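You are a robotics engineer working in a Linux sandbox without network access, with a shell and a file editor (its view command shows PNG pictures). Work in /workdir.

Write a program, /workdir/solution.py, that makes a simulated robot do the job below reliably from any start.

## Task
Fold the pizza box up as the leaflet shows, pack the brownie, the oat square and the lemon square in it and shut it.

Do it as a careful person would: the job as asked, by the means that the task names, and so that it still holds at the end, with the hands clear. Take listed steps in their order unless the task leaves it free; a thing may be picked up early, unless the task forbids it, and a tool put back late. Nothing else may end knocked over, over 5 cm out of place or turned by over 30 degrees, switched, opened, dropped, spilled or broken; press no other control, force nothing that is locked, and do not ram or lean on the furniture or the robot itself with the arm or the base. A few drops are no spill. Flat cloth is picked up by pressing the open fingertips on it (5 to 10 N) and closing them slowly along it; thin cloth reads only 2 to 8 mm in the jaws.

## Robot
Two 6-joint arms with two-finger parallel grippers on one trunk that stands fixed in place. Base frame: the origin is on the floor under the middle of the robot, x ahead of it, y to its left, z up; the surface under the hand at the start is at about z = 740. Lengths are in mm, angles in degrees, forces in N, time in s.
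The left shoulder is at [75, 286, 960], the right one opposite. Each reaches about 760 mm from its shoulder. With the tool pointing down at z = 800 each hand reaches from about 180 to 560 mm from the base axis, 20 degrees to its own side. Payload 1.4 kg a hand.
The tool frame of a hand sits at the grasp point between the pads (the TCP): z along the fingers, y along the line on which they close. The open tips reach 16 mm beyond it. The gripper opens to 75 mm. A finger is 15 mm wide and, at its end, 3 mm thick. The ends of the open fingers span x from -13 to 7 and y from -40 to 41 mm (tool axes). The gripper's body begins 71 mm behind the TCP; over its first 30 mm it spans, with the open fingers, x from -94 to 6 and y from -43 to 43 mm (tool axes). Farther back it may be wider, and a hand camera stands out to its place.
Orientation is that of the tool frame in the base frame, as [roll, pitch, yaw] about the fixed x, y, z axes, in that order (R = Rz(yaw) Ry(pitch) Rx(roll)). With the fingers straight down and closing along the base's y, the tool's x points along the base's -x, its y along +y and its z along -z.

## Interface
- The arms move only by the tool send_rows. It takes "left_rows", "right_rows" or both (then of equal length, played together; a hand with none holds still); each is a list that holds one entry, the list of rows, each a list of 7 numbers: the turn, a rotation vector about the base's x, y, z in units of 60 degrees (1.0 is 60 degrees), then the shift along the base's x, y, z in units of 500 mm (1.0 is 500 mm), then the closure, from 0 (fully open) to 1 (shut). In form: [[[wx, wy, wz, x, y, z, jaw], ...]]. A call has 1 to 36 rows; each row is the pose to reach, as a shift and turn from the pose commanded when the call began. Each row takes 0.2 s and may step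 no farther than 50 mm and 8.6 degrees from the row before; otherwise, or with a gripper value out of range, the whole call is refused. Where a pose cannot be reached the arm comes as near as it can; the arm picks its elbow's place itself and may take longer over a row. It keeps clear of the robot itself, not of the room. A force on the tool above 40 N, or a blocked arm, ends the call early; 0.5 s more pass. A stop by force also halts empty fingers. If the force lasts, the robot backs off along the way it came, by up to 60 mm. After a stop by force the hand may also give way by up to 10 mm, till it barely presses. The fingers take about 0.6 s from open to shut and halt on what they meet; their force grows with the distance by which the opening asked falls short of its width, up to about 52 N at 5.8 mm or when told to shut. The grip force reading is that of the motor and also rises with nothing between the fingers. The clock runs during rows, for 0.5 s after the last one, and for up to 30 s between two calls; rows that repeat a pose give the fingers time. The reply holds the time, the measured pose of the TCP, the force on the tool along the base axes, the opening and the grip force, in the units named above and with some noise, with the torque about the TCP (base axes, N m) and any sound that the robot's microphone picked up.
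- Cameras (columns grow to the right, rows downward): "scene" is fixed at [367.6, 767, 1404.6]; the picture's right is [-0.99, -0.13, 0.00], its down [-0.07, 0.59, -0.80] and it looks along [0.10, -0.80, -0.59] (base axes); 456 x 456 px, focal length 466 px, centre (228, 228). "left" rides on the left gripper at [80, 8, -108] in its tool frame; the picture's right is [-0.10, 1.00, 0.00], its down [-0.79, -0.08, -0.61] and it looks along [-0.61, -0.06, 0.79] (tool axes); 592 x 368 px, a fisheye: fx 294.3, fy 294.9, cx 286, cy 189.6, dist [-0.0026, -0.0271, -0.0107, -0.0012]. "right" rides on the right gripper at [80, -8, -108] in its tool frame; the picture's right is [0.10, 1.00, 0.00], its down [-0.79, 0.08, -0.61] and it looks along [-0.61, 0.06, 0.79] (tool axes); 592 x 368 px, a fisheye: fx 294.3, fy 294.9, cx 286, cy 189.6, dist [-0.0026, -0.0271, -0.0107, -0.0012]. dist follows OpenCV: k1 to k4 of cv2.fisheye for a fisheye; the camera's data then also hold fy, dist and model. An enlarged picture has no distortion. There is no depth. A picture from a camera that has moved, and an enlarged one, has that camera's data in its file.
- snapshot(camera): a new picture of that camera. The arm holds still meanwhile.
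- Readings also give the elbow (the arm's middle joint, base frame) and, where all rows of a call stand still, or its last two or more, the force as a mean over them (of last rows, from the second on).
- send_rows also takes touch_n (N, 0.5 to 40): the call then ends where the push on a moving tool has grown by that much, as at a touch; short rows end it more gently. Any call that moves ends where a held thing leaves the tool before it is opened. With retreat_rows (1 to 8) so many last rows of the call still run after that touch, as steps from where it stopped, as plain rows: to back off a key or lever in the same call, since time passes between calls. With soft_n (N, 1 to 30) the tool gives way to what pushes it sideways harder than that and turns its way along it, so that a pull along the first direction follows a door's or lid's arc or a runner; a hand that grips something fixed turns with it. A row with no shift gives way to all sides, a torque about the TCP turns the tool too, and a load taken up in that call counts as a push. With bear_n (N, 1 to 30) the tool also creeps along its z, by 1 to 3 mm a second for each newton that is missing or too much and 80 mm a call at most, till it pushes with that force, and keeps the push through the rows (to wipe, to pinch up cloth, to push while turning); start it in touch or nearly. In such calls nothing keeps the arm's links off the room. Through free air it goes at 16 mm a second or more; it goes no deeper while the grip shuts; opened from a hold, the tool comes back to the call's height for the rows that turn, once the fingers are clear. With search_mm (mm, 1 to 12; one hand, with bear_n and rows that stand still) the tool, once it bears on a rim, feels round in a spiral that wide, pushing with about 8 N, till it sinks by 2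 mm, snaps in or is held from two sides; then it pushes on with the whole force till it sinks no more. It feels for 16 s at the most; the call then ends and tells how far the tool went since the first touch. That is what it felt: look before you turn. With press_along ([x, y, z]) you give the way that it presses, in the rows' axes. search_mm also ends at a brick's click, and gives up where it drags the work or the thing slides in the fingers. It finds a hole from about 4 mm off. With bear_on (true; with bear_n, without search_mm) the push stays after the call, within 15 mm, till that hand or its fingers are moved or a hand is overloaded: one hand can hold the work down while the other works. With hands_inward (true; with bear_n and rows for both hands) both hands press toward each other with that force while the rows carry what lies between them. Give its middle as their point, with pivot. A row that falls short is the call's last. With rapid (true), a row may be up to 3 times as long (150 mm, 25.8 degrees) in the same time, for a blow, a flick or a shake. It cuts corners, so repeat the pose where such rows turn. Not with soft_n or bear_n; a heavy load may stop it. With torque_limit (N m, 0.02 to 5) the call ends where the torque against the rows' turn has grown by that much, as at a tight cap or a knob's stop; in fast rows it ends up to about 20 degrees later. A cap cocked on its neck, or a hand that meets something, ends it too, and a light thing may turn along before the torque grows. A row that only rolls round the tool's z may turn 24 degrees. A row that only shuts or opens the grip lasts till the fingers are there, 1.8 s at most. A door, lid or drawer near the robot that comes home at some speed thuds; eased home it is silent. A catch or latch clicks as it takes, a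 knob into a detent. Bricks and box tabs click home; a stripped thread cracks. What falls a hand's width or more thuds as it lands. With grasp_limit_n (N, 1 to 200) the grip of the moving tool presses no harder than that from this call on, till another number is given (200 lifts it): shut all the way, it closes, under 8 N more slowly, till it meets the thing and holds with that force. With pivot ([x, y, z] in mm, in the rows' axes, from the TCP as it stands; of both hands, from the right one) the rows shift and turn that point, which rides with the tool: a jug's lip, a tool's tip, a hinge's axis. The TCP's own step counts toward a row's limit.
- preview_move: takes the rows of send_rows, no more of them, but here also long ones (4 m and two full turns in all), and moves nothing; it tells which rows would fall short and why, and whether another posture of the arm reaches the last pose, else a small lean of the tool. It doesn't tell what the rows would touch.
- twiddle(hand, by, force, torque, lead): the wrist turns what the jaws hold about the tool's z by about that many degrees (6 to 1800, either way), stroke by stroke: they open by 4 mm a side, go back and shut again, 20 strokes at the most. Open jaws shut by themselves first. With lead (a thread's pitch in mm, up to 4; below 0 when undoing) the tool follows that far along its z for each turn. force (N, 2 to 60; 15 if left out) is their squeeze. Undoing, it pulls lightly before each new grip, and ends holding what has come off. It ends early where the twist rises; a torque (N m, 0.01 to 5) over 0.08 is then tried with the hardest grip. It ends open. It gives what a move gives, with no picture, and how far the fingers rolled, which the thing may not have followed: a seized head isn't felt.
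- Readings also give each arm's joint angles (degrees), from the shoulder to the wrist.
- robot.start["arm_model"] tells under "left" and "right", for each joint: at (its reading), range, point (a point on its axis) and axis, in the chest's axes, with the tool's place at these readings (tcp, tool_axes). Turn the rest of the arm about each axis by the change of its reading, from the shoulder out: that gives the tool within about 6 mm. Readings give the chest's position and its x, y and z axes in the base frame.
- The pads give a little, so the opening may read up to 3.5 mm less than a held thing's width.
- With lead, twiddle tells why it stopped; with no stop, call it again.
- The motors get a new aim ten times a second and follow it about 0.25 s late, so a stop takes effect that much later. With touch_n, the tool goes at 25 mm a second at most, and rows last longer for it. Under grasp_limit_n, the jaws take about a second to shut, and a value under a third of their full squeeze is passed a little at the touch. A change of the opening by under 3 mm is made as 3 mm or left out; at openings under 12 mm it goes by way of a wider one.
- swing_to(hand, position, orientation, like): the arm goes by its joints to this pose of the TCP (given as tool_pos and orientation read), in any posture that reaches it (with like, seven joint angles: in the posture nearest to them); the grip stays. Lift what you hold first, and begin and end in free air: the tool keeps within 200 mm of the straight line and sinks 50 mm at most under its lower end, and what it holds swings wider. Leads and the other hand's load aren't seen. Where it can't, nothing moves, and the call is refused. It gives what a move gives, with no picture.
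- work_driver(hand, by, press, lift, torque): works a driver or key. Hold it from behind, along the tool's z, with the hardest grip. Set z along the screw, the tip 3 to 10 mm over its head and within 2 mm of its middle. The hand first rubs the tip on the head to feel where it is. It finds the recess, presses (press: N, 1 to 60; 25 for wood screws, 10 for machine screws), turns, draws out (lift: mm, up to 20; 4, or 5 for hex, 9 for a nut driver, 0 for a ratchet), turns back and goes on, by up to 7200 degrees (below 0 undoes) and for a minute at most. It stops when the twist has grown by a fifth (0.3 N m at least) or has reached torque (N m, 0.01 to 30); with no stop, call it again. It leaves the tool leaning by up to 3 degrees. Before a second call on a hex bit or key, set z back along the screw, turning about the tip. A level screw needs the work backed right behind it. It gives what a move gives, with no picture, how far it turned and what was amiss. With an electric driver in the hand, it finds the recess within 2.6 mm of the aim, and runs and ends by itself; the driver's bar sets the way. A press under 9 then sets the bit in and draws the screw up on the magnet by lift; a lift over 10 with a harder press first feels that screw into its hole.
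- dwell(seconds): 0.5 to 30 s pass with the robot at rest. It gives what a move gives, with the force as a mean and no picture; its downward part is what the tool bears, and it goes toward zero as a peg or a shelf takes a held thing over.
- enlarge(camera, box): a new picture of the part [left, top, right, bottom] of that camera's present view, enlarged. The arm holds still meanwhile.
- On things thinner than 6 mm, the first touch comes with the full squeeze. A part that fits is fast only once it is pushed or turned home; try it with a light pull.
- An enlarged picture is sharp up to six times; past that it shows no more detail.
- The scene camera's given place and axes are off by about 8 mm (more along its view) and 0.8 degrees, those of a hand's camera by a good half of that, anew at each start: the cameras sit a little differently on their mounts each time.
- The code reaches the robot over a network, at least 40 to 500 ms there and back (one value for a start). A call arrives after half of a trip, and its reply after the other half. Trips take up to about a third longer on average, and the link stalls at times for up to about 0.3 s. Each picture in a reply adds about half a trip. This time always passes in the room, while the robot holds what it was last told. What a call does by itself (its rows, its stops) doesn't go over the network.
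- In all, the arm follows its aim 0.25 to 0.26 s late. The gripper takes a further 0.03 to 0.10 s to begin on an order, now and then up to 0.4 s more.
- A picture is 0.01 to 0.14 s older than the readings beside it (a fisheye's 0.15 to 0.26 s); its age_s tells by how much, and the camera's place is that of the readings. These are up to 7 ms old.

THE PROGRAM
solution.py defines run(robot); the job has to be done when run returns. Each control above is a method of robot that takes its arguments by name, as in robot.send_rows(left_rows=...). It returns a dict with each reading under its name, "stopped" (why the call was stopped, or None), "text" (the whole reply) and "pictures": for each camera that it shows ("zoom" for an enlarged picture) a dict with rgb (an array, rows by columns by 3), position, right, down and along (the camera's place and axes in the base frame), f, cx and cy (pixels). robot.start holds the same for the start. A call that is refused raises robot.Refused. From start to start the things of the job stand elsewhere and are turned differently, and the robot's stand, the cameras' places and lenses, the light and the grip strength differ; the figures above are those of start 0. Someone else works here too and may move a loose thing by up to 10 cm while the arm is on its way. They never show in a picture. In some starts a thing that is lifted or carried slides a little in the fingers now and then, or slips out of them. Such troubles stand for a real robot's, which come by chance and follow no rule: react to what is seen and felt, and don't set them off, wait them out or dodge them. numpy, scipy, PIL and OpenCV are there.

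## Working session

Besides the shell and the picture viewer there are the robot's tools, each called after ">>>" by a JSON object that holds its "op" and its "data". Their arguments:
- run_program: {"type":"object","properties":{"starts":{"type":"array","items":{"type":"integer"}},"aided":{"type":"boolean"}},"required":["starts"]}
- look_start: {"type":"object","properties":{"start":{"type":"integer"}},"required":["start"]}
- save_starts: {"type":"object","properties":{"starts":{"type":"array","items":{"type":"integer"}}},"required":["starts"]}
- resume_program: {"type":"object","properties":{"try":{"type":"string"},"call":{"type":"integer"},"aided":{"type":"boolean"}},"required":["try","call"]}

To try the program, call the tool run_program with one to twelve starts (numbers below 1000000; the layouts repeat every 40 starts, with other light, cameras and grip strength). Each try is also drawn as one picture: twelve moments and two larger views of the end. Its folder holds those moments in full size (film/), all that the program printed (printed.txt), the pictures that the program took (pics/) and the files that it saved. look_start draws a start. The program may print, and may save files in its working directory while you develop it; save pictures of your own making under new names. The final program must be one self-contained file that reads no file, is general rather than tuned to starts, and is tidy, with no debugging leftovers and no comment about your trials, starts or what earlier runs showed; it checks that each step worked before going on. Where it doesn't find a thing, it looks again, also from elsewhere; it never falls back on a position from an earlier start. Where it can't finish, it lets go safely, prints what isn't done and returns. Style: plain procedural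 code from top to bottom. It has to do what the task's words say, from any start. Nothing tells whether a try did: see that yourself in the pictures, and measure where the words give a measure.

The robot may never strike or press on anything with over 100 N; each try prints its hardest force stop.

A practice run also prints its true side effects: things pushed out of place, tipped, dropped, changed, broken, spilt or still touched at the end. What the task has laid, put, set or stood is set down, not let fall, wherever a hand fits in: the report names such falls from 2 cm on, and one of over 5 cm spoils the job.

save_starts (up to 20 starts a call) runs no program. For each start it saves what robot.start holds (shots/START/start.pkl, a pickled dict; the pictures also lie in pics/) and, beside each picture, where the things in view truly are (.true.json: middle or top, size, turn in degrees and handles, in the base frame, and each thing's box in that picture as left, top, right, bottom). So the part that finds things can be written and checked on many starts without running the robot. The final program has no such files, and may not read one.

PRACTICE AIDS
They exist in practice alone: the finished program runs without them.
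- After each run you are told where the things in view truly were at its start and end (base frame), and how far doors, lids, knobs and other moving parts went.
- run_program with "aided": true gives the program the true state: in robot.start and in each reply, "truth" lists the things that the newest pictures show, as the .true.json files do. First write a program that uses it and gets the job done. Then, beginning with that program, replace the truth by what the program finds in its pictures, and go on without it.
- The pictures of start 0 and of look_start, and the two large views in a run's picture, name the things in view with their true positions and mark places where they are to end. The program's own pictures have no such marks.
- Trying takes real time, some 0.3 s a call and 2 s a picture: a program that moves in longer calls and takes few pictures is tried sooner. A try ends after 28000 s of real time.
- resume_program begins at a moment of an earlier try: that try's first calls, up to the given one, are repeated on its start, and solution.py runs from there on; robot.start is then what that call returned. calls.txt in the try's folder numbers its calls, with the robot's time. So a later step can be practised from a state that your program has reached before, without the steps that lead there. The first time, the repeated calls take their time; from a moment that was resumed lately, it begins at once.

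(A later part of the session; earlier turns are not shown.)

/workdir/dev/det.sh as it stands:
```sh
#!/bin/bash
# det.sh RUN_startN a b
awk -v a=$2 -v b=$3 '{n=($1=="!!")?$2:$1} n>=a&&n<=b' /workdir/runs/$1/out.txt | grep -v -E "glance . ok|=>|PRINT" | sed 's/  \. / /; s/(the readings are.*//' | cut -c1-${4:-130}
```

```bash
cd /workdir; pkill -f dry.py; timeout 60 python dev/sum2.py 070 5-7 39 34 36 | cut -c1-900; n=$(grep -n "shutting" runs/070_start39/out.txt | cut -d: -f2 | cut -d' ' -f1); dev/det.sh 070_start39 $n $((n+75)) 170
```

```text
[34] |5@382 D 389r BAD.68d-2,-0,0{bw35,l7/0} 405r BAD.72d-1,-0,-0{bw33/38,l12/4} |6@421 432r 439r 446r |7@459 D 467b BAD.47d4,2,0{bw90,l71,lbe84/90,llw87,rbe84/90,rlw87} 499r BAD.61d-2,2,-1{bw90,l85/92,llw88,rlw88} 514 end t1275 cpu140
[36] |5@489 D 496r {bw35,l9} |6@512 524r 532r 539r 545!no cake is in the jaws 558r |7@571 571b {bw90,l71,lbe79/90,llw87,rbe79/90,rlw87} 603r BAD.39d18,8,0{bw90,l92,llw88,rlw88} 618 end t1574 cpu161
[39] |5@517 D {wt84/89,iw96/90} 524r {iw96/91,bw36,l11} |6@540 {iw96/91} 551l 559l 566r {iw96/91} |7@580 580b 592!a pose is beyond the left arm BAD.25d126,-61,-3{iw96/91,bw90/37,l37/11,lf103/84,llw58,rlw58/52} D {iw96/91} 604b {iw96/91,bw89,l73,llw88,rlw87} 636r {iw96/91,bw89,l85,lf83/49,llw88,rlw87} 649r {iw96/91,bw89,l88,lf47/21,llw88,rbe84/90,rlw88} 662 end t1680 cpu191
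580 look r q0.74 d2,0,-0 iw96/91 | 370,185,-101 
580 ===== shutting the lid cpu171
580 planned both score 26 n1 cpu1 t1495 375,177,-101
586  l -102,188,122 e-1,2,-2 F0,1,-1 w36.0 r 105,189,121 e-0,0,-2 F-1,1,-2 w36.0 | 370,185,-101 
587  l -88,188,122 e-1,-0,-6 F0,0,-0 w36.0 r 91,189,121 e1,3,-0 F-0,-0,0 w36.0 | 370,185,-102 
588  l -83,186,124 e-6,1,-4 F2,0,-0 w35.8 r 84,186,124 e8,3,-3 F-2,-1,1 w35.8 | 370,185,-101 
589  l -79,184,125 e-12,0,-4 F4,0,-0 w35.5 r 79,184,125 e10,4,-2 F-5,-0,-0 w35.5 | 371,186,-101 
590  l -77,184,126 e-6,-3,-4 F7,0,-0 w35.4 r 77,184,126 e0,3,1 F-7,-1,1 w35.4 | 371,187,-100 bw40 lf92
591  l -74,184,126 e1,1,2 F8,-0,1 w36.3 r 74,184,126 e-4,-3,2 F-6,-2,3 w36.3 | 366,195,-104 t1 bw42 l9 lf86
592  l -72,184,126 e12,1,2 F6,-0,1 w36.0 r 72,184,126 e-21,-18,19 F-4,0,0 w35.8 | 351,201,-112 t9 l6 lf82
593  l -62,175,200 e-5,3,-8 F-0,-2,1 w56.2 | 381,225,-113 t4 bw46 l10 lf62
594  r 62,173,207 e-1,-0,2 F1,0,-0 w56.0 | 385,224,-113 bw37 lf84
597 look BAD l q0.25 d126,-61,-3 iw96/91 bw90/37 l37/11 lf103/84 llw58/58 rlw58/52 | 385,224,-113 
597 drag 389,216,-113 -> 365,150,-90
600  l -77,0,29 e-1,0,2 F-1,-0,-6 w2.1 | 385,224,-113 
601  l -0,-26,29 e-4,-1,2 F1,1,-4 w2.1 | 359,162,-90 
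602  l -1,-26,83 e1,-0,-1 F0,0,4 w30.1 | 359,162,-90 
604 look l q0.67 d-3,0,-0 iw96/91 | 359,162,-90 
604 planned both score 27 n3 cpu4 t1552 360,154,-90
610  l -102,183,126 e-1,-4,-3 F1,1,-1 w35.5 r 104,184,125 e2,1,-0 F-2,2,-3 w36.0 | 359,162,-90 
611  l -88,183,126 e-1,-1,-1 F1,2,-3 w35.5 r 90,184,125 e2,5,1 F-1,1,-2 w36.0 | 359,162,-90 
612  l -83,181,127 e-1,-2,-4 F1,-1,1 w35.7 r 84,182,127 e0,3,1 F-2,0,-1 w36.2 | 359,162,-90 llw66 rlw62
613  l -79,180,129 e-0,-1,-4 F2,-1,1 w35.8 r 79,180,129 e-1,1,0 F-4,0,-1 w36.3 | 359,163,-90 llw72 rlw73
614  l -77,179,129 e-4,-2,-6 F3,-1,2 w35.8 r 77,179,129 e-2,3,3 F-4,-0,1 w36.3 | 359,164,-90 llw78
615  l -74,179,129 e-2,-3,-4 F4,-1,3 w35.8 r 74,179,129 e-2,0,3 F-4,-1,2 w36.3 | 360,164,-90 llw87 rlw84
616  l -72,179,129 e-2,-2,-5 F5,-1,2 w35.8 r 72,179,129 e-1,-1,1 F-5,-1,2 w36.3 | 360,164,-90 llw93 rlw93
617  l -72,179,129 e-2,0,-3 F5,-0,2 w35.8 r 72,179,129 e-1,-1,1 F-5,-1,2 w36.2 | 360,164,-90 
618  l -72,163,139 e-2,1,-1 F5,-0,2 w35.8 r 72,163,139 e-3,-2,1 F-8,0,-1 w36.3 | 359,164,-90 bw44 llw95 l14 rlw99
619  l -72,140,149 e-2,3,-1 F5,-1,2 w35.8 r 72,140,149 e-4,-3,3 F-9,1,-2 w36.3 | 359,164,-90 bw50 l17 rlw101
620  l -72,117,154 e-3,1,-1 F5,-1,0 w36.0 r 72,117,154 e-4,-5,2 F-8,1,-3 w36.2 | 359,164,-90 bw54 l24
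621  l -72,93,156 e-3,1,-1 F4,-2,0 w36.0 r 72,93,156 e-6,-4,3 F-7,1,-3 w36.2 | 358,164,-90 bw60 l28 rlw104
622  l -72,67,155 e-3,0,-3 F5,-0,-1 w44.2 r 72,67,155 e-3,-6,-1 F-7,1,-4 w43.5 | 356,163,-90 bw68 rbe88 rlw99
623  l -72,43,149 e-2,0,-3 F7,0,-3 w65.0 r 72,43,149 e-4,-5,-1 F-5,-0,-2 w61.1 | 352,163,-90 bw74 l30 rlw101
624  l -72,18,140 e-1,2,-1 F5,-0,-2 w65.0 r 72,18,140 e-2,-5,-2 F-5,-1,-1 w66.4 | 353,162,-90 llw96 l34
625  l -72,-3,127 e1,-3,-1 F7,-0,-4 w65.0 r 72,-3,127 e-1,-10,-5 F-3,-1,1 w66.4 | 353,161,-90 llw98 l40 rlw104
626  l -72,-15,110 e2,-5,-1 F6,-0,-3 w65.0 r 72,-15,110 e1,-13,-8 F-2,-1,2 w66.4 | 354,161,-90 l53 rlw103
627  l -72,-25,92 e4,-6,-0 F1,-1,1 w46.6 r 72,-25,92 e3,-13,-11 F-3,-0,1 w60.6 | 355,159,-90 llw93 l65 rlw98
!! 628 stopped in row 4 (right hand): the held thing left the tool; the commanded pose is now the measured one
629  l -72,-31,72 e-2,-5,-8 F4,-0,-0 w26.9 r 72,-31,72 e4,-12,-9 F-4,0,-1 w33.0 | 357,161,-90 llw88 l74 rlw91
630  l -72,-31,72 e-2,-5,-8 F5,-0,-0 w26.9 r 72,-31,72 e4,-13,-9 F-4,0,-1 w33.0 | 357,161,-89 
631  l -131,-31,109 e2,-0,2 F-2,-0,1 w26.7 r 131,-42,107 e-3,0,2 F4,-1,2 w32.8 | 357,163,-89 rlw87
636 look l q0.80 d-3,-2,-0 iw96/91 bw89/89 l74/73 llw91/88 rlw91/87 | 357,163,-89 bw89
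636 planned right score 20 n1 cpu1 t1610 358,153,-90
639  l -14,-25,84 e1,-2,-0 F1,-0,-5 w0.0 | 357,163,-89 
640  l -14,-25,84 e1,-2,-0 F1,-0,-5 w0.0 | 357,163,-89 
642  r 10,-66,75 e2,-4,0 F-2,5,-4 w0.0 | 357,163,-89 l77 lf82
643  l -14,-28,68 e1,9,13 F4,-1,-16 w0.0 | 357,163,-89 l80 lf78
644  l -14,-28,68 e1,9,12 F4,-1,-19 w0.0 | 357,163,-89 
645  r 10,-103,117 e0,1,-3 F2,-3,5 w0.2 | 357,163,-89 lf76
647  l -14,-28,138 e-0,2,-0 F-0,-0,0 w0.0 | 357,163,-89 l85 lf49
649 look l q0.75 d-6,1,1 iw96/91 bw85/89 l89/85 lf83/49 llw91/88 rlw91/87 | 357,163,-89 rbe90
649 planned right score 18 n1 cpu1 t1642 354,156,-88
652  l -14,-29,63 e-2,3,-0 F2,-1,-6 w0.0 | 357,163,-89 lf41
653  l -14,-29,63 e-1,3,-0 F2,-1,-6 w0.0 | 357,163,-89 
655  r 10,-66,75 e-1,12,9 F-1,1,-1 w0.0 | 357,163,-89 lf37
```

```bash
cd /workdir; wc src/*.py; cat tmp/main.py; cat dev/mk.sh
```

```text
  333  2069 14324 src/a_arm.py
  260  1606 11596 src/b_box.py
  267  1860 13314 src/c_see.py
  165   988  8200 src/d_look.py
  485  3771 25038 src/e_fold.py
  307  1974 14217 src/f_pack.py
   47   208  1845 src/g_run.py
  159   599  8613 src/z_dev.py
 2023 13075 97147 total
LAST=7;TMAX=2250;GOON=(3,)
#!/bin/bash
cd /workdir; cat src/[a-y]_*.py src/z_dev.py tmp/main.py > solution.py
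ctx8 (17:45): base error model, wall-clamp drag, plan W written (dev/ed.py = sub/cut helpers for editing src). Run 059 = first whole aided run with W.
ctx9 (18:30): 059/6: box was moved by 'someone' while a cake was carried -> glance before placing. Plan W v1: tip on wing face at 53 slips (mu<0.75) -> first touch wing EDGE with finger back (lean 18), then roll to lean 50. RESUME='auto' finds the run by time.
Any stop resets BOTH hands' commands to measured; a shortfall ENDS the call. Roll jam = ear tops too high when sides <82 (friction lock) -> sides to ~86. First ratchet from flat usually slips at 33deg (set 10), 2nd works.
```

```bash
cd /workdir; cat src/a_arm.py src/b_box.py
```

```text
"""Fold the pizza box as its leaflet shows, pack the three cakes in it and shut it.

Lengths are in mm, forces in N. The box frame has its origin on the table under the middle of the
box's floor, x across the box and y toward the lid.
"""
import re
from contextlib import suppress
from itertools import cycle, product

import cv2
import numpy as np
from scipy.ndimage import map_coordinates
from scipy.optimize import least_squares
from scipy.spatial import cKDTree
from scipy.spatial.transform import Rotation

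HANDS = ('left', 'right')
OTHER = {'left': 'right', 'right': 'left'}
SIGN = {'left': 1, 'right': -1}
TABLE = 740.0
X_AXIS, Y_AXIS, UP = np.eye(3)
DOWN = np.diag([-1.0, 1.0, -1.0])
S = {}  # what is known just now: the robot, its arms, the box and the room round it


class Setback(Exception):
    """A move or a step did not go as planned."""


class Unfinished(Exception):
    """The job cannot be taken further."""


def sind(a):
    return np.sin(np.radians(a))


def cosd(a):
    return np.cos(np.radians(a))


def norm(v):
    return np.linalg.norm(v, axis=-1)


def rot(w):
    w = np.asarray(w, float)
    return Rotation.from_rotvec(w.reshape(-1, 3)).as_matrix().reshape(w.shape[:-1] + (3, 3))


def turn(axis, degrees):
    return rot(np.radians(np.asarray(degrees, float))[..., None] * axis)


def rotvec(R):
    return Rotation.from_matrix(R.reshape(-1, 3, 3)).as_rotvec().reshape(R.shape[:-1])


def times(R, v):
    return (R @ np.asarray(v, float)[..., None])[..., 0]


def inverse(R):
    return np.swapaxes(R, -1, -2)


# ---------------------------------------------------------------- the arms

Q_ZERO = np.radians([0, 0, 90, 0, 90, 0])
Q_LOW = np.radians([-148, -88, 2, -88, 2, -118])
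Q_HIGH = np.radians([173, 118, 175, 88, 178, 118])
JOINTS = np.array([[60, 0, 919.1], [80, 0, 960], [80, 0, 1224], [325, 0, 1284], [399, 0, 1284], [434.3, 0, 1284]])
TCP = np.array([565.3, 0, 1240])
TOOL = np.array([[0, 0, 1.0], [0, 1, 0], [-1, 0, 0]])
TIP = np.array([0, 0, 14.0])  # the fingertips in the tool frame
MASSES = [(1, 1.24, (80, 0, 1092)), (2, 0.85, (202.5, 0, 1254)), (3, 0.46, (362, 0, 1284)),
          (4, 0.35, (434.3, 0, 1284)), (5, 0.7, (480.3, 0, 1280))]  # link, kg, place
STIFFNESS = np.array([80, 80, 80, 10, 10, 10.0])  # N m per radian
FRICTION = np.radians([0.45, 0.85, 0.55, 0.3, 0.45, 0.45])  # how far the joints trail their command
LASH = np.array([0.185, 0.03, 0.05, 0.05, 0.04, 0.08])  # how far they trail their reading, degrees
Q_USUAL = np.radians([20, 25, 85, 70, 90, 0])
# Errors of an arm, as expected and their spread. Rows: the joints' offsets, their bend per N m of weight, their play
# under it and their drift per radian (degrees); the shift and turn of the camera on its mount, and of the arm's foot.
ERRORS = np.array([[0, 0.7, -0.3, 0, 0, 0], [0, 0, 0.22, 0, 0, 0], [0, 0, 0, 0.2, 0.05, 0.35],
                   [0, 0, -0.4, -0.55, -0.4, 0], [0, 0, 0, 0, 0, 0], [5, 0, -2.5, 0, -1.2, 0]])
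ERROR_SPREAD = np.array([[0.7, 0.7, 0.7, 2, 2, 2], [0, 0, 0.03, 0, 0.3, 0], [0, 0, 0, 0.2, 0, 0.3],
                         [0.3, 0.3, 0.3, 0.3, 0.3, 0.3], [3, 3, 4, 0.35, 0.35, 0.35], [15, 8, 5, 0.4, 0.6, 0]])
AS_READ = 0 * ERRORS  # the arm as the robot takes it to be


def foot(hand, errors=None):
    """Turn and shift that take an arm to its place on the trunk."""
    shift, tilt = np.split((S['errors'][hand] if errors is None else errors)[5], 2)
    R, pivot = rot(np.radians(tilt)), np.array([60, 0, 900])
    return R, pivot - R @ pivot + shift + [0, 300 * SIGN[hand], 0]


def links(hand, q, errors=None):
    """Turn and shift of each link, and the point and direction of each joint's axis."""
    s = SIGN[hand]
    axes = np.array([[0, 0, -s], [0, 1, 0], [0, 1, 0], [0, 1, 0], [0, 0, s], [-s, 0, 0]], float)
    turns, (R, t), out = rot((q - Q_ZERO)[..., None] * axes), foot(hand, errors), []
    for i in range(6):
        point = R @ JOINTS[i] + t + 0 * q[..., :3]
        R = R @ turns[..., i, :, :]
        t = point - R @ JOINTS[i]
        out.append((R, t, point, R @ axes[i]))
    return out


def forward(hand, q, errors=None):
    R, t = links(hand, q, errors)[5][:2]
    return R @ TCP + t, R @ TOOL


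def backward(hand, p, R, errors=None):
    """Joint angles for a tool pose, and their margin to the limits in degrees (below 0: out of reach)."""
    s, (R0, t0) = SIGN[hand], foot(hand, errors)
    c = (p + R @ [-44, 0, -166.3] - t0) @ R0 - [60, 0, 960]
    az = np.arctan2(c[..., 1], c[..., 0])
    ca, sa = np.cos(az)[..., None], np.sin(az)[..., None]
    M = R0.T @ R @ TOOL.T
    m0, m1 = ca * M[..., 0, :] + sa * M[..., 1, :], ca * M[..., 1, :] - sa * M[..., 0, :]
    pitch = (np.arctan2(-M[..., 2, 0], m0[..., 0]) + np.pi / 2) % (2 * np.pi) - np.pi / 2
    r, z = np.hypot(c[..., 0], c[..., 1]) - 20 - 74 * np.cos(pitch), c[..., 2] + 74 * np.sin(pitch)
    d = np.hypot(r, z)
    upper = np.arctan2(r, z) - np.arccos(np.clip((264 ** 2 + d * d - 252.24 ** 2) / (528 * d), -1, 1))
    fore = np.arctan2(r - 264 * np.sin(upper), z - 264 * np.cos(upper)) % (2 * np.pi) - np.radians(76.24)
    q = np.stack([-s * az, upper, fore - upper + np.pi / 2, pitch - fore,
                  np.pi / 2 + s * np.arcsin(np.clip(m1[..., 0], -1, 1)), -s * np.arctan2(-m1[..., 2], m1[..., 1])], -1)
    return q, np.minimum(np.degrees(np.minimum(q - Q_LOW, Q_HIGH - q)).min(-1), (514 - d) / 2)


def torques(L, point, force):
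    """Joint torques (N m) of a force at a point."""
    return np.stack([(np.cross(axis, point - at) * force).sum(-1) for _, _, at, axis in L], -1) / 1000


def weight_torques(hand, q):
    L = links(hand, q)
    return sum(torques(L, L[i][0] @ c + L[i][1], -9.81 * m * UP) * (np.arange(6) <= i) for i, m, c in MASSES)


def misreading(hand, q, lag=0.0, errors=None, tau=None):
    """True minus read joint angles; `lag` is how far the readings are behind their command, `tau` the load."""
    offset, bend, play, drift = (S['errors'][hand] if errors is None else errors)[:4]
    tau = weight_torques(hand, q) if tau is None else tau
    return np.radians(offset + bend * tau + play * np.tanh(tau / 0.05) + drift * (q - Q_USUAL) - LASH * np.tanh(lag / 0.0026))


def read_joints(hand):
    R = Rotation.from_euler('xyz', S['reply'][hand + '_orientation'], degrees=True).as_matrix()
    return backward(hand, np.array(S['reply'][hand + '_tool_pos']), R, AS_READ)[0]


def true_joints(hand):
    q = read_joints(hand)
    lag = S[hand]['sent'] - q
    return q + misreading(hand, q, lag, tau=weight_torques(hand, q) - STIFFNESS * lag * S[hand]['F'].any())


def opening(hand):
    return S['reply'][hand + '_gripper_width']


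def take_over(hand, w):
    """Go on from where the arm is read to be."""
    q = read_joints(hand)
    S[hand] = dict(sent=q, aim=q + misreading(hand, q), lead=np.zeros(6), w=w, F=np.zeros(3), off=np.zeros(3), adrift=True)


# ---------------------------------------------------------------- moving

def pose(p, R, w=None, off=TIP, F=(0, 0, 0), n=0):
    """A waypoint: the tool's point `off` is at p and pushes with F; the jaws are w apart; n rows lead there."""
    return dict(p=np.array(p, float), R=R, w=w, off=np.array(off, float), F=np.array(F, float), n=n)


def shifted(k, by, **changes):
    return dict(k, p=k['p'] + by, **changes)


def sided(s, way):
    """A way as it is (s = 1), or its mirror image across the box for the other hand (s = -1)."""
    M, N = np.diag([s, 1, 1]), np.diag([1, s, 1])
    return [dict(k, p=M @ k['p'], R=M @ k['R'] @ N, off=N @ k['off'], F=M @ k['F']) for k in way]


def leaning(tilt, pitch, spin=180):
    """A tool turned about the upright, then leant toward the box's right and toward its front."""
    return turn(X_AXIS, tilt) @ turn(Y_AXIS, pitch) @ turn(UP, spin) @ DOWN


def on_box(way):
    c, R = S['place']
    return [dict(k, p=c + R @ k['p'], R=R @ k['R'], F=R @ k['F']) for k in way]


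def tool_poses(way):
    return np.array([k['p'] - k['R'] @ k['off'] for k in way]), np.array([k['R'] for k in way])


def call(control, **arguments):
    """Use one of the robot's controls, and count the clicks that are heard meanwhile."""
    reply = getattr(S['robot'], control)(**arguments)
    S['clicks'] += reply['text'].count('click')
    return reply


def send(jobs, resumes=3, **options):
    """Play rows of joint targets and openings, for one hand or both. Card that leaves the jaws does not end them."""
    parts, tables = 0, {}
    for hand, rows in jobs.items():
        Q = np.vstack([S[hand]['sent'], rows[:, :6]])
        p, R = forward(hand, Q)
        parts = np.max([parts + 0 * rows[:, 0], norm(np.diff(p, axis=0)) / 44,
                        np.degrees(norm(rotvec(R[1:] @ inverse(R[:-1])))) / 7.8,
                        np.degrees(abs(np.diff(Q, axis=0))).max(1) / (5.5 if norm(S[hand]['F']) > 6 else 11)], 0)
    steps = np.concatenate([i + np.arange(1, m + 1) / m for i, m in enumerate(parts.astype(int) + 1)])
    fine = {hand: np.array([np.interp(steps, range(len(rows) + 1), np.r_[first, column]) for first, column
                            in zip(S[hand]['sent'], rows.T)] + [rows[np.ceil(steps - 1e-6).astype(int) - 1, 6]]).T
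            for hand, rows in jobs.items()}
    for first in range(0, len(steps), 36):
        for hand in jobs:
            chunk = fine[hand][first:first + 36]
            (p0, R0), (p, R) = forward(hand, S[hand]['sent'], AS_READ), forward(hand, chunk[:, :6], AS_READ)
            table = np.c_[np.degrees(rotvec(R @ R0.T)) / 60, (p - p0) / 500, np.clip(1 - chunk[:, 6] / 75, 0, 1)]
            tables[hand + '_rows'] = [table.tolist()]
            S[hand].update(sent=chunk[-1, :6], w=chunk[-1, 6])
        S['reply'] = reply = call('send_rows', **options, **tables)
        short = re.search(r'\(row (\d+): ([^;]*); short by', reply['text'])
        if reply['stopped'] and 'held thing' in reply['stopped'] and resumes:
            row = min(first + int(re.search(r'\d+', reply['stopped'])[0]), len(steps) - 1)
            pressing = {hand: np.r_[S[hand]['sent'], S[hand]['w']][None] for hand in HANDS
                        if hand not in jobs and S[hand]['F'].any()}
            for hand in HANDS:
                S[hand].update(sent=read_joints(hand), adrift=True)
            if pressing:
                send(pressing)
            return send({hand: rows[row:] for hand, rows in fine.items()}, resumes - 1, **options)
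        if reply['stopped'] or short:
            for hand in HANDS if reply['stopped'] else jobs:
                take_over(hand, 0 if S[hand]['w'] == 0 else opening(hand))
                if not reply['stopped']:
                    S[hand]['sent'] = fine[hand][first + int(short[1]) - 1, :6]
            S['margin'] = min(S['margin'] + 4 * ('body' in reply['text']), 18)
            raise Setback(reply['stopped'] or short[2])


def swing_true(hand):
    """After a stop or a shortfall, make the arm's command the one that is kept here."""
    p, R = forward(hand, S[hand]['sent'], AS_READ)
    try:
        S['reply'] = call(
            'swing_to', hand=hand, position=p.tolist(), like=list(S['reply'][hand + '_joint angles']),
            orientation=Rotation.from_matrix(R).as_euler('xyz', degrees=True).tolist())
        S[hand]['adrift'] = False
    except S['robot'].Refused as refusal:
        print('Refused:', refusal)


def follow(jobs, wait=0, **options):
    """Take the arms through true joint angles, allowing for misreading and friction."""
    rows = {}
    for hand, (Q, W, push) in jobs.items():
        arm, lead = S[hand], []
        for step in np.diff(np.vstack([arm['aim'], Q]), axis=0):
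            arm['lead'] = np.clip(arm['lead'] + 3 * step, -FRICTION, FRICTION)
            lead.append(arm['lead'])
        aims = np.c_[np.clip(Q - misreading(hand, Q) + lead + push, Q_LOW + 0.02, Q_HIGH - 0.02), W]
        rows[hand], arm['aim'] = np.vstack([aims] + [aims[-1]] * wait), Q[-1]
    send(rows, **options)


def overshoot(hand, Q, point, force):
    """How far the soft joints must be aimed beyond Q to push with that force."""
    push = torques(links(hand, Q), point, force) / STIFFNESS
    return push * np.minimum(1, 76 / (norm(forward(hand, Q + push)[0] - forward(hand, Q)[0]) + 1e-9))[..., None]


def straight(hand, way, step, swing):
    """Joint angles, openings and pushes that lead straight from waypoint to waypoint."""
    arm, rows = S[hand], []
    (p, R), w, F, off = forward(hand, arm['aim']), arm['w'], arm['F'], arm['off']
    for k in way:
        start, v = p + R @ k['off'], rotvec(k['R'] @ R.T)
        far = max(norm(k['p'] - start), norm(k['p'] - k['R'] @ k['off'] - p))
        n = k['n'] or int(max(far / step, np.degrees(norm(v)) / swing, norm(k['F'] - F) / 3.5)) + 1
        w = w if k['w'] is None else k['w']
        for t in np.arange(1, n + 1) / n:
            Rt, c = rot(v * t) @ R, start + (k['p'] - start) * t
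            rows.append((c - Rt @ k['off'], Rt, w, c + Rt @ (off - k['off']) * (1 - t), F + (k['F'] - F) * t))
        p, R, F, off = rows[-1][0], rows[-1][1], k['F'], k['off']
    P, R, W, touch, forces = (np.array(column) for column in zip(*rows))
    Q, margin = backward(hand, P, R)
    if margin.min() < -1:
        raise Setback('a pose is beyond the %s arm' % hand)
    return Q, W, overshoot(hand, Q, touch, forces)


def move_hands(ways, step=30, swing=6.5, **options):
    follow({hand: straight(hand, way, step, swing) for hand, way in ways.items()}, **options)
    for hand, way in ways.items():
        S[hand].update(F=way[-1]['F'], off=way[-1]['off'])


def move(hand, way, **options):
    move_hands({hand: way}, **options)


def work(hand, way, **options):
    move(hand, on_box(way), **options)


def fingertips(hand):
    p, R = forward(hand, true_joints(hand))
    return p + R @ TIP


def touching(hand):
    """Where that point of the tool is which its last waypoint was about."""
    p, R = forward(hand, true_joints(hand))
    return p + R @ S[hand]['off']


def pushing(hand):
    """The force with which the tool pushes, from how far the joints stay behind their command."""
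    q, trust = read_joints(hand), 1 / np.array([0.4, 1.3, 0.8, 0.1, 0.08, 0.08])
    p, R = forward(hand, q)
    J = torques(links(hand, q), p + R @ S[hand]['off'], np.eye(3)).T
    return np.linalg.lstsq(J * trust[:, None], STIFFNESS * (S[hand]['sent'] - q) * trust, rcond=None)[0]


# ---------------------------------------------------------------- the box

def mirrored(half):
    return half + [(-x, y) for x, y in half[::-1]]


def flipped(s, outline):
    return [(s * x, y) for x, y in outline]


# Each panel: its parent, a point of its crease, the way out from there and its outline, all as it lies flat.
PANELS = {'floor': (None, (0, 0), (0, 1), mirrored([(76.5, 81.6), (76.5, -81.6)])),
          'front wall': ('floor', (0, -81.6), (0, -1), mirrored([(76.3, -81.6), (76.3, -128.6)])),
          'wall top': ('front wall', (0, -128.6), (0, -1), mirrored([(72.4, -128.6), (72, -135.3)])),
          'inner wall': ('wall top', (0, -135.3), (0, -1), mirrored([(72, -135.3), (69.6, -178.4)])),
          'back wall': ('floor', (0, 81.6), (0, 1), mirrored([(75.5, 128.9), (75.5, 81.6)])),
          'lid': ('back wall', (0, 128.9), (0, 1), mirrored([(72, 280.4), (72, 128.9)])),
          'lid flap': ('lid', (0, 280.4), (0, 1), mirrored([(54.8, 318.5), (66.4, 280.4)]))}
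LATCHED = {'front wall': 89.4, 'wall top': 84, 'inner wall': 96, 'left side': 89.5, 'right side': 89.5,
           'left front ear': 90, 'right front ear': 90}  # the angles that the tabs in their slots fix
SIDE = {-1: 'left', 1: 'right'}
for s, name in SIDE.items():
    PANELS[name + ' side'] = ('floor', (76.5 * s, 0), (s, 0), flipped(
        s, [(76.5, 78.25), (121.9, 78.25), (121.9, -78.25), (76.5, -78.25)]))
    PANELS[name + ' front ear'] = (name + ' side', (0, -78.25), (0, -1), flipped(
        s, [(78.6, -78.25), (119.9, -78.25), (119.8, -117.2), (109.6, -136.9), (78.6, -136.9)]))
    PANELS[name + ' back ear'] = (name + ' side', (0, 78.25), (0, 1), flipped(
        s, [(78.7, 78.25), (78.7, 131.9), (110.5, 131.9), (120, 112.4), (120, 78.25)]))
    PANELS[name + ' lid wing'] = ('lid', (72 * s, 0), (s, 0), flipped(
        s, [(72, 273), (109.7, 258.1), (109.8, 176.7), (102.6, 162.3), (94.8, 150), (86.9, 141.1), (79, 135.9),
            (72, 134.2)]))


def panel_frames(angles):
    """Turn and shift that take each panel from flat to its place in the box frame."""
    frames = {}
    for name, (parent, crease, out, _) in PANELS.items():
        R0, t0 = frames[parent] if parent else (np.eye(3), np.zeros(3))
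        crease, R = np.array([*crease, 1.5]), turn(np.array([out[1], -out[0], 0.0]), angles.get(name, 0))
        frames[name] = (R0 @ R, t0 + R0 @ (crease - R @ crease))
    return frames


def spread(outline, step=8):
    """Points all over a panel."""
    P = np.array(outline, 'f4')
    grid = np.mgrid[P[:, 0].min():P[:, 0].max():step, P[:, 1].min():P[:, 1].max():step].reshape(2, -1).T
    points = [p for p in grid if cv2.pointPolygonTest(P, (float(p[0]), float(p[1])), False) > 0]
    for a, b in zip(P, np.roll(P, 1, 0)):
        points += list(np.linspace(a, b, int(norm(b - a) / step) + 2))
    return np.c_[points, np.full(len(points), 1.5)]


PANEL_POINTS = {name: spread(panel[3]) for name, panel in PANELS.items()}


def card_points(angles, skip=()):
    return np.vstack([PANEL_POINTS[name] @ R.T + t for name, (R, t) in panel_frames(angles).items() if name not in skip])


def placed(x, y, yaw):
    return np.array([x, y, TABLE]), turn(UP, yaw)


def yaw_of(R):
    return np.degrees(np.arctan2(R[1, 0], R[0, 0]))


def spot_of(place):
    return np.array([*place[0][:2], yaw_of(place[1])])


def to_box(p):
    return (p - S['place'][0]) @ S['place'][1]


def from_box(p):
    return np.asarray(p, float) @ S['place'][1].T + S['place'][0]


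# ---------------------------------------------------------------- keeping clear

# The arm as balls (x, y, z, radius): a finger and the gripper in the tool frame, the rest on its links.
FINGER = np.array([(0, 2, 8, 6), (-8, 5, -15, 13), (-15, 9, -44, 20), (-50, 10, -50, 15), (-82, 11, -56, 15)], float)
PALM = np.array([(-20, 22, -78, 24), (-68, 22, -78, 24), (-20, -22, -78, 24), (-68, -22, -78, 24), (-44, 0, -105, 32),
                 (-44, 0, -135, 32), (-44, 0, -166, 32), (92, 0, -120, 22), (20, 0, -118, 10), (55, 0, -119, 10)], float)
LIMBS = {3: np.array([(399, 0, 1319, 40), (399, 0, 1349, 44), (325, 0, 1284, 38), (362, 0, 1314, 38)], float),
         2: np.array([(x, 0, 1284, 35) for x in (275, 225, 175, 125, 80)], float),
         1: np.array([(80, 0, z, 40) for z in (1224, 1145, 1066)], float)}
RADII = np.vstack([FINGER, FINGER, PALM, *LIMBS.values()])[:, 3]
CELL, MAP_CORNER, MAP_SHAPE = 4.0, np.array([0, -700.0]), (250, 350)  # the map of the table


def balls(hand, q, w, errors=None):
    L = links(hand, q, errors)
    R, p = L[5][0] @ TOOL, L[5][0] @ TCP + L[5][1]
    finger = FINGER[:, :3] + np.asarray(w, float)[..., None, None] * [0, 0.5, 0] + 0 * p[..., None, :]
    tool = np.concatenate([finger, finger * [1, -1, 1], PALM[:, :3] + 0 * p[..., None, :]], -2)
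    limbs = [B[:, :3] @ inverse(L[i][0]) + L[i][1][..., None, :] for i, B in LIMBS.items()]
    return np.concatenate([tool @ inverse(R) + p[..., None, :]] + limbs, -2)


def aimed_balls(hand, Q, w, push=0):
    """The arm where the robot takes it to be sent."""
    return balls(hand, Q - misreading(hand, Q) + push, w, AS_READ)


def on_map(distances, P):
    cell = np.clip(((P[..., :2] - MAP_CORNER) / CELL + 0.5).astype(int), 0, np.array(MAP_SHAPE) - 1)
    return distances[cell[..., 0], cell[..., 1]]


def off_body(hand, B):
    """Least distance of the balls from the robot's chest and shoulder."""
    d = np.minimum(np.hypot(np.maximum(B[..., 0] - 161, 0), np.maximum(B[..., 2] - 857, 0)),
                   np.hypot(B[..., 0] - 60, B[..., 1] - 300 * SIGN[hand]) - 66)
    return (d - RADII)[..., :-6].min(-1) - S['margin']


def room(B):
    """Least distance of the balls from the table and the things on it."""
    d = B[..., 2] - TABLE - 3
    d[..., [0, 1, 5, 6]] = 999
    for distances, top in S['things']:
        d = np.minimum(d, np.hypot(on_map(distances, B), np.maximum(B[..., 2] - top, 0)))
    return (d - RADII).min(-1)


def off_card(B, angles=None, skip=()):
    """Least distance of the balls from the panels that stand up."""
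    P = card_points(angles or S['angles'], skip)
    P = np.vstack([from_box(P[P[:, 2] > 8]), np.zeros(3)])
    return (np.minimum(cKDTree(P).query(B, distance_upper_bound=120)[0], 120) - RADII).min(-1)


def apart(B, other):
    """Least distance of the balls from those of the other arm, in any of its poses."""
    A, C = B.reshape(-1, 3).astype('f4'), other.reshape(-1, 3).astype('f4')
    d = np.sqrt(np.maximum((A * A).sum(1)[:, None] + (C * C).sum(1) - 2 * A @ C.T, 0))
    d -= np.tile(RADII, len(C) // len(RADII)).astype('f4')
    return (d.min(1).reshape(B.shape[:-1]) - RADII).min(-1)


def arm_now(hand):
    """The arm where it is and where it is aimed."""
    return np.array([balls(hand, S[hand]['aim'], S[hand]['w']), balls(hand, S[hand]['sent'], S[hand]['w'], AS_READ)])


def reach(hand, way):
    """Joint angles, their margins and the balls along a way, and the balls where its forces aim the arm."""
    P, R = tool_poses(way)
    Q, margin = backward(hand, P, R)
    W = [k['w'] or 0 for k in way]
    push = overshoot(hand, Q, np.array([k['p'] for k in way]), np.array([k['F'] for k in way]))
    return Q, margin, balls(hand, Q, W), aimed_balls(hand, Q, W, push)


def between(points):
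    return np.vstack([np.linspace(a, b, int(np.degrees(abs(b - a).max()) / 3.5) + 2)[1:]
                      for a, b in zip(points[:-1], points[1:])])


def raised(hand, p, R, z):
    """Joint angles at the highest place up to z over a pose that the arm reaches."""
    Q, margin = backward(hand, p + np.linspace(0, max(z - p[2], 0), 9)[:, None] * UP, R + np.zeros((9, 1, 1)))
    return Q[max(np.cumprod(margin > 2).sum() - 1, 0)]


def travel(hand, target, wait=0):
    """Go to a waypoint in free air by a route that keeps clear of everything."""
    arm, dice = S[hand], np.random.default_rng(0)
    w = arm['w'] if target['w'] is None else target['w']
    start, end = forward(hand, arm['aim']), (target['p'] - target['R'] @ target['off'], target['R'])
    goal, margin = backward(hand, *end)
    if margin < -1:
        raise Setback('a pose is beyond the %s arm' % hand)
    other, best = arm_now(OTHER[hand]), (-np.inf, None)
    for attempt in range(160):
        heights = [0, 860, 900, 950][attempt] + np.zeros(2) if attempt < 4 else dice.uniform(800, 1000, 2)
        a, b = raised(hand, *start, heights[0]), raised(hand, *end, heights[1])
        middle = (a + b) / 2 + (attempt > 3) * dice.normal(0, [0.3, 0.35, 0.25, 0.3, 0.25, 0.2])
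        Q = between([arm['aim'], a, np.clip(middle, Q_LOW + 0.1, Q_HIGH - 0.1), b, goal])
        B = balls(hand, Q, max(w, arm['w']))
        tips = forward(hand, Q)[0][:, 2] - 14 - TABLE
        clear = np.min([room(B) * 2, off_body(hand, aimed_balls(hand, Q, 75)) * 2, off_card(B) * 1.5,
                        apart(B, other) - 5, tips], 0)
        score = clear.min() - min(clear[0], clear[-1], 30)
        if score > best[0]:
            best = (score, Q)
        if score > -3:
            break
    if best[0] < -20:
        raise Setback('no clear way for the %s arm' % hand)
    p, R = forward(hand, np.vstack([arm['aim'], best[1]]))
    cost = np.cumsum(np.maximum(norm(np.diff(p, axis=0)) / 38, np.degrees(norm(rotvec(R[1:] @ inverse(R[:-1])))) / 7.2))
    at = np.linspace(0, cost[-1], int(cost[-1]) + 2)[1:]
    Q = np.array([np.interp(at, np.r_[0, cost], np.r_[first, column]) for first, column in zip(arm['aim'], best[1].T)]).T
    arm['F'], arm['off'] = np.zeros(3), target['off']
    follow({hand: (Q, [w] * len(Q), 0)}, wait=wait)
    if arm['adrift']:
        swing_true(hand)


def park(hand):
    """Take a hand out of the way, to its own side of the box."""
    y = np.clip(SIGN[hand] * S['place'][0][1] + 310, 330, 560)
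    target = pose([250, y * SIGN[hand], 975], turn(UP, SIGN[hand] * (y - 300) / 6) @ DOWN, 75)
    if norm(fingertips(hand) - target['p']) > 60:
        travel(hand, target)


def lift_off(hand, height=70, w=None):
    """Stop pushing and go straight up."""
    p, R = forward(hand, S[hand]['aim'])
    top = forward(hand, raised(hand, p, R, p[2] + height))[0]
    move(hand, [pose(p + R @ TIP, R, w, n=3), pose(top + R @ TIP, R)])


def recover():
    """After a setback: let go and lift clear."""
    for hand in HANDS:
        for _ in range(3):
            try:
                if fingertips(hand)[2] < 880 or S[hand]['F'].any():
                    lift_off(hand, w=min(opening(hand) + 20, 75) if opening(hand) > 1 else 0)
                if S[hand]['adrift']:
                    swing_true(hand)
                break
            except (Setback, S['robot'].Refused):
                take_over(hand, opening(hand))


def attempt(action, *arguments):
    """Do something, and tell whether it went through without a setback."""
    try:
        action(*arguments)
        return True
    except (Setback, S['robot'].Refused) as setback:
        print('Setback:', setback)
        recover()
        return False


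def merit(hand, way, skip=None, angles=None):
    """How safely the arm goes a way on the box (under 0: not at all), and its balls on it, as reached and as aimed."""
    way = on_box(way)
    margin = backward(hand, *tool_poses(way))[1].min()
    if margin < 0:
        return 4 * margin - 20, None
    _, _, B, aimed = reach(hand, way)
    score = min(4 * margin, 2 * room(B).min(), 2 * off_body(hand, aimed).min())
    if skip is not None and score > 0:
        score = min(score, 3 * off_card(B, angles, skip).min())
    return score, np.stack([B, aimed], 1)


def best_of(plans):
    return max(plans, key=lambda plan: plan[0])
```

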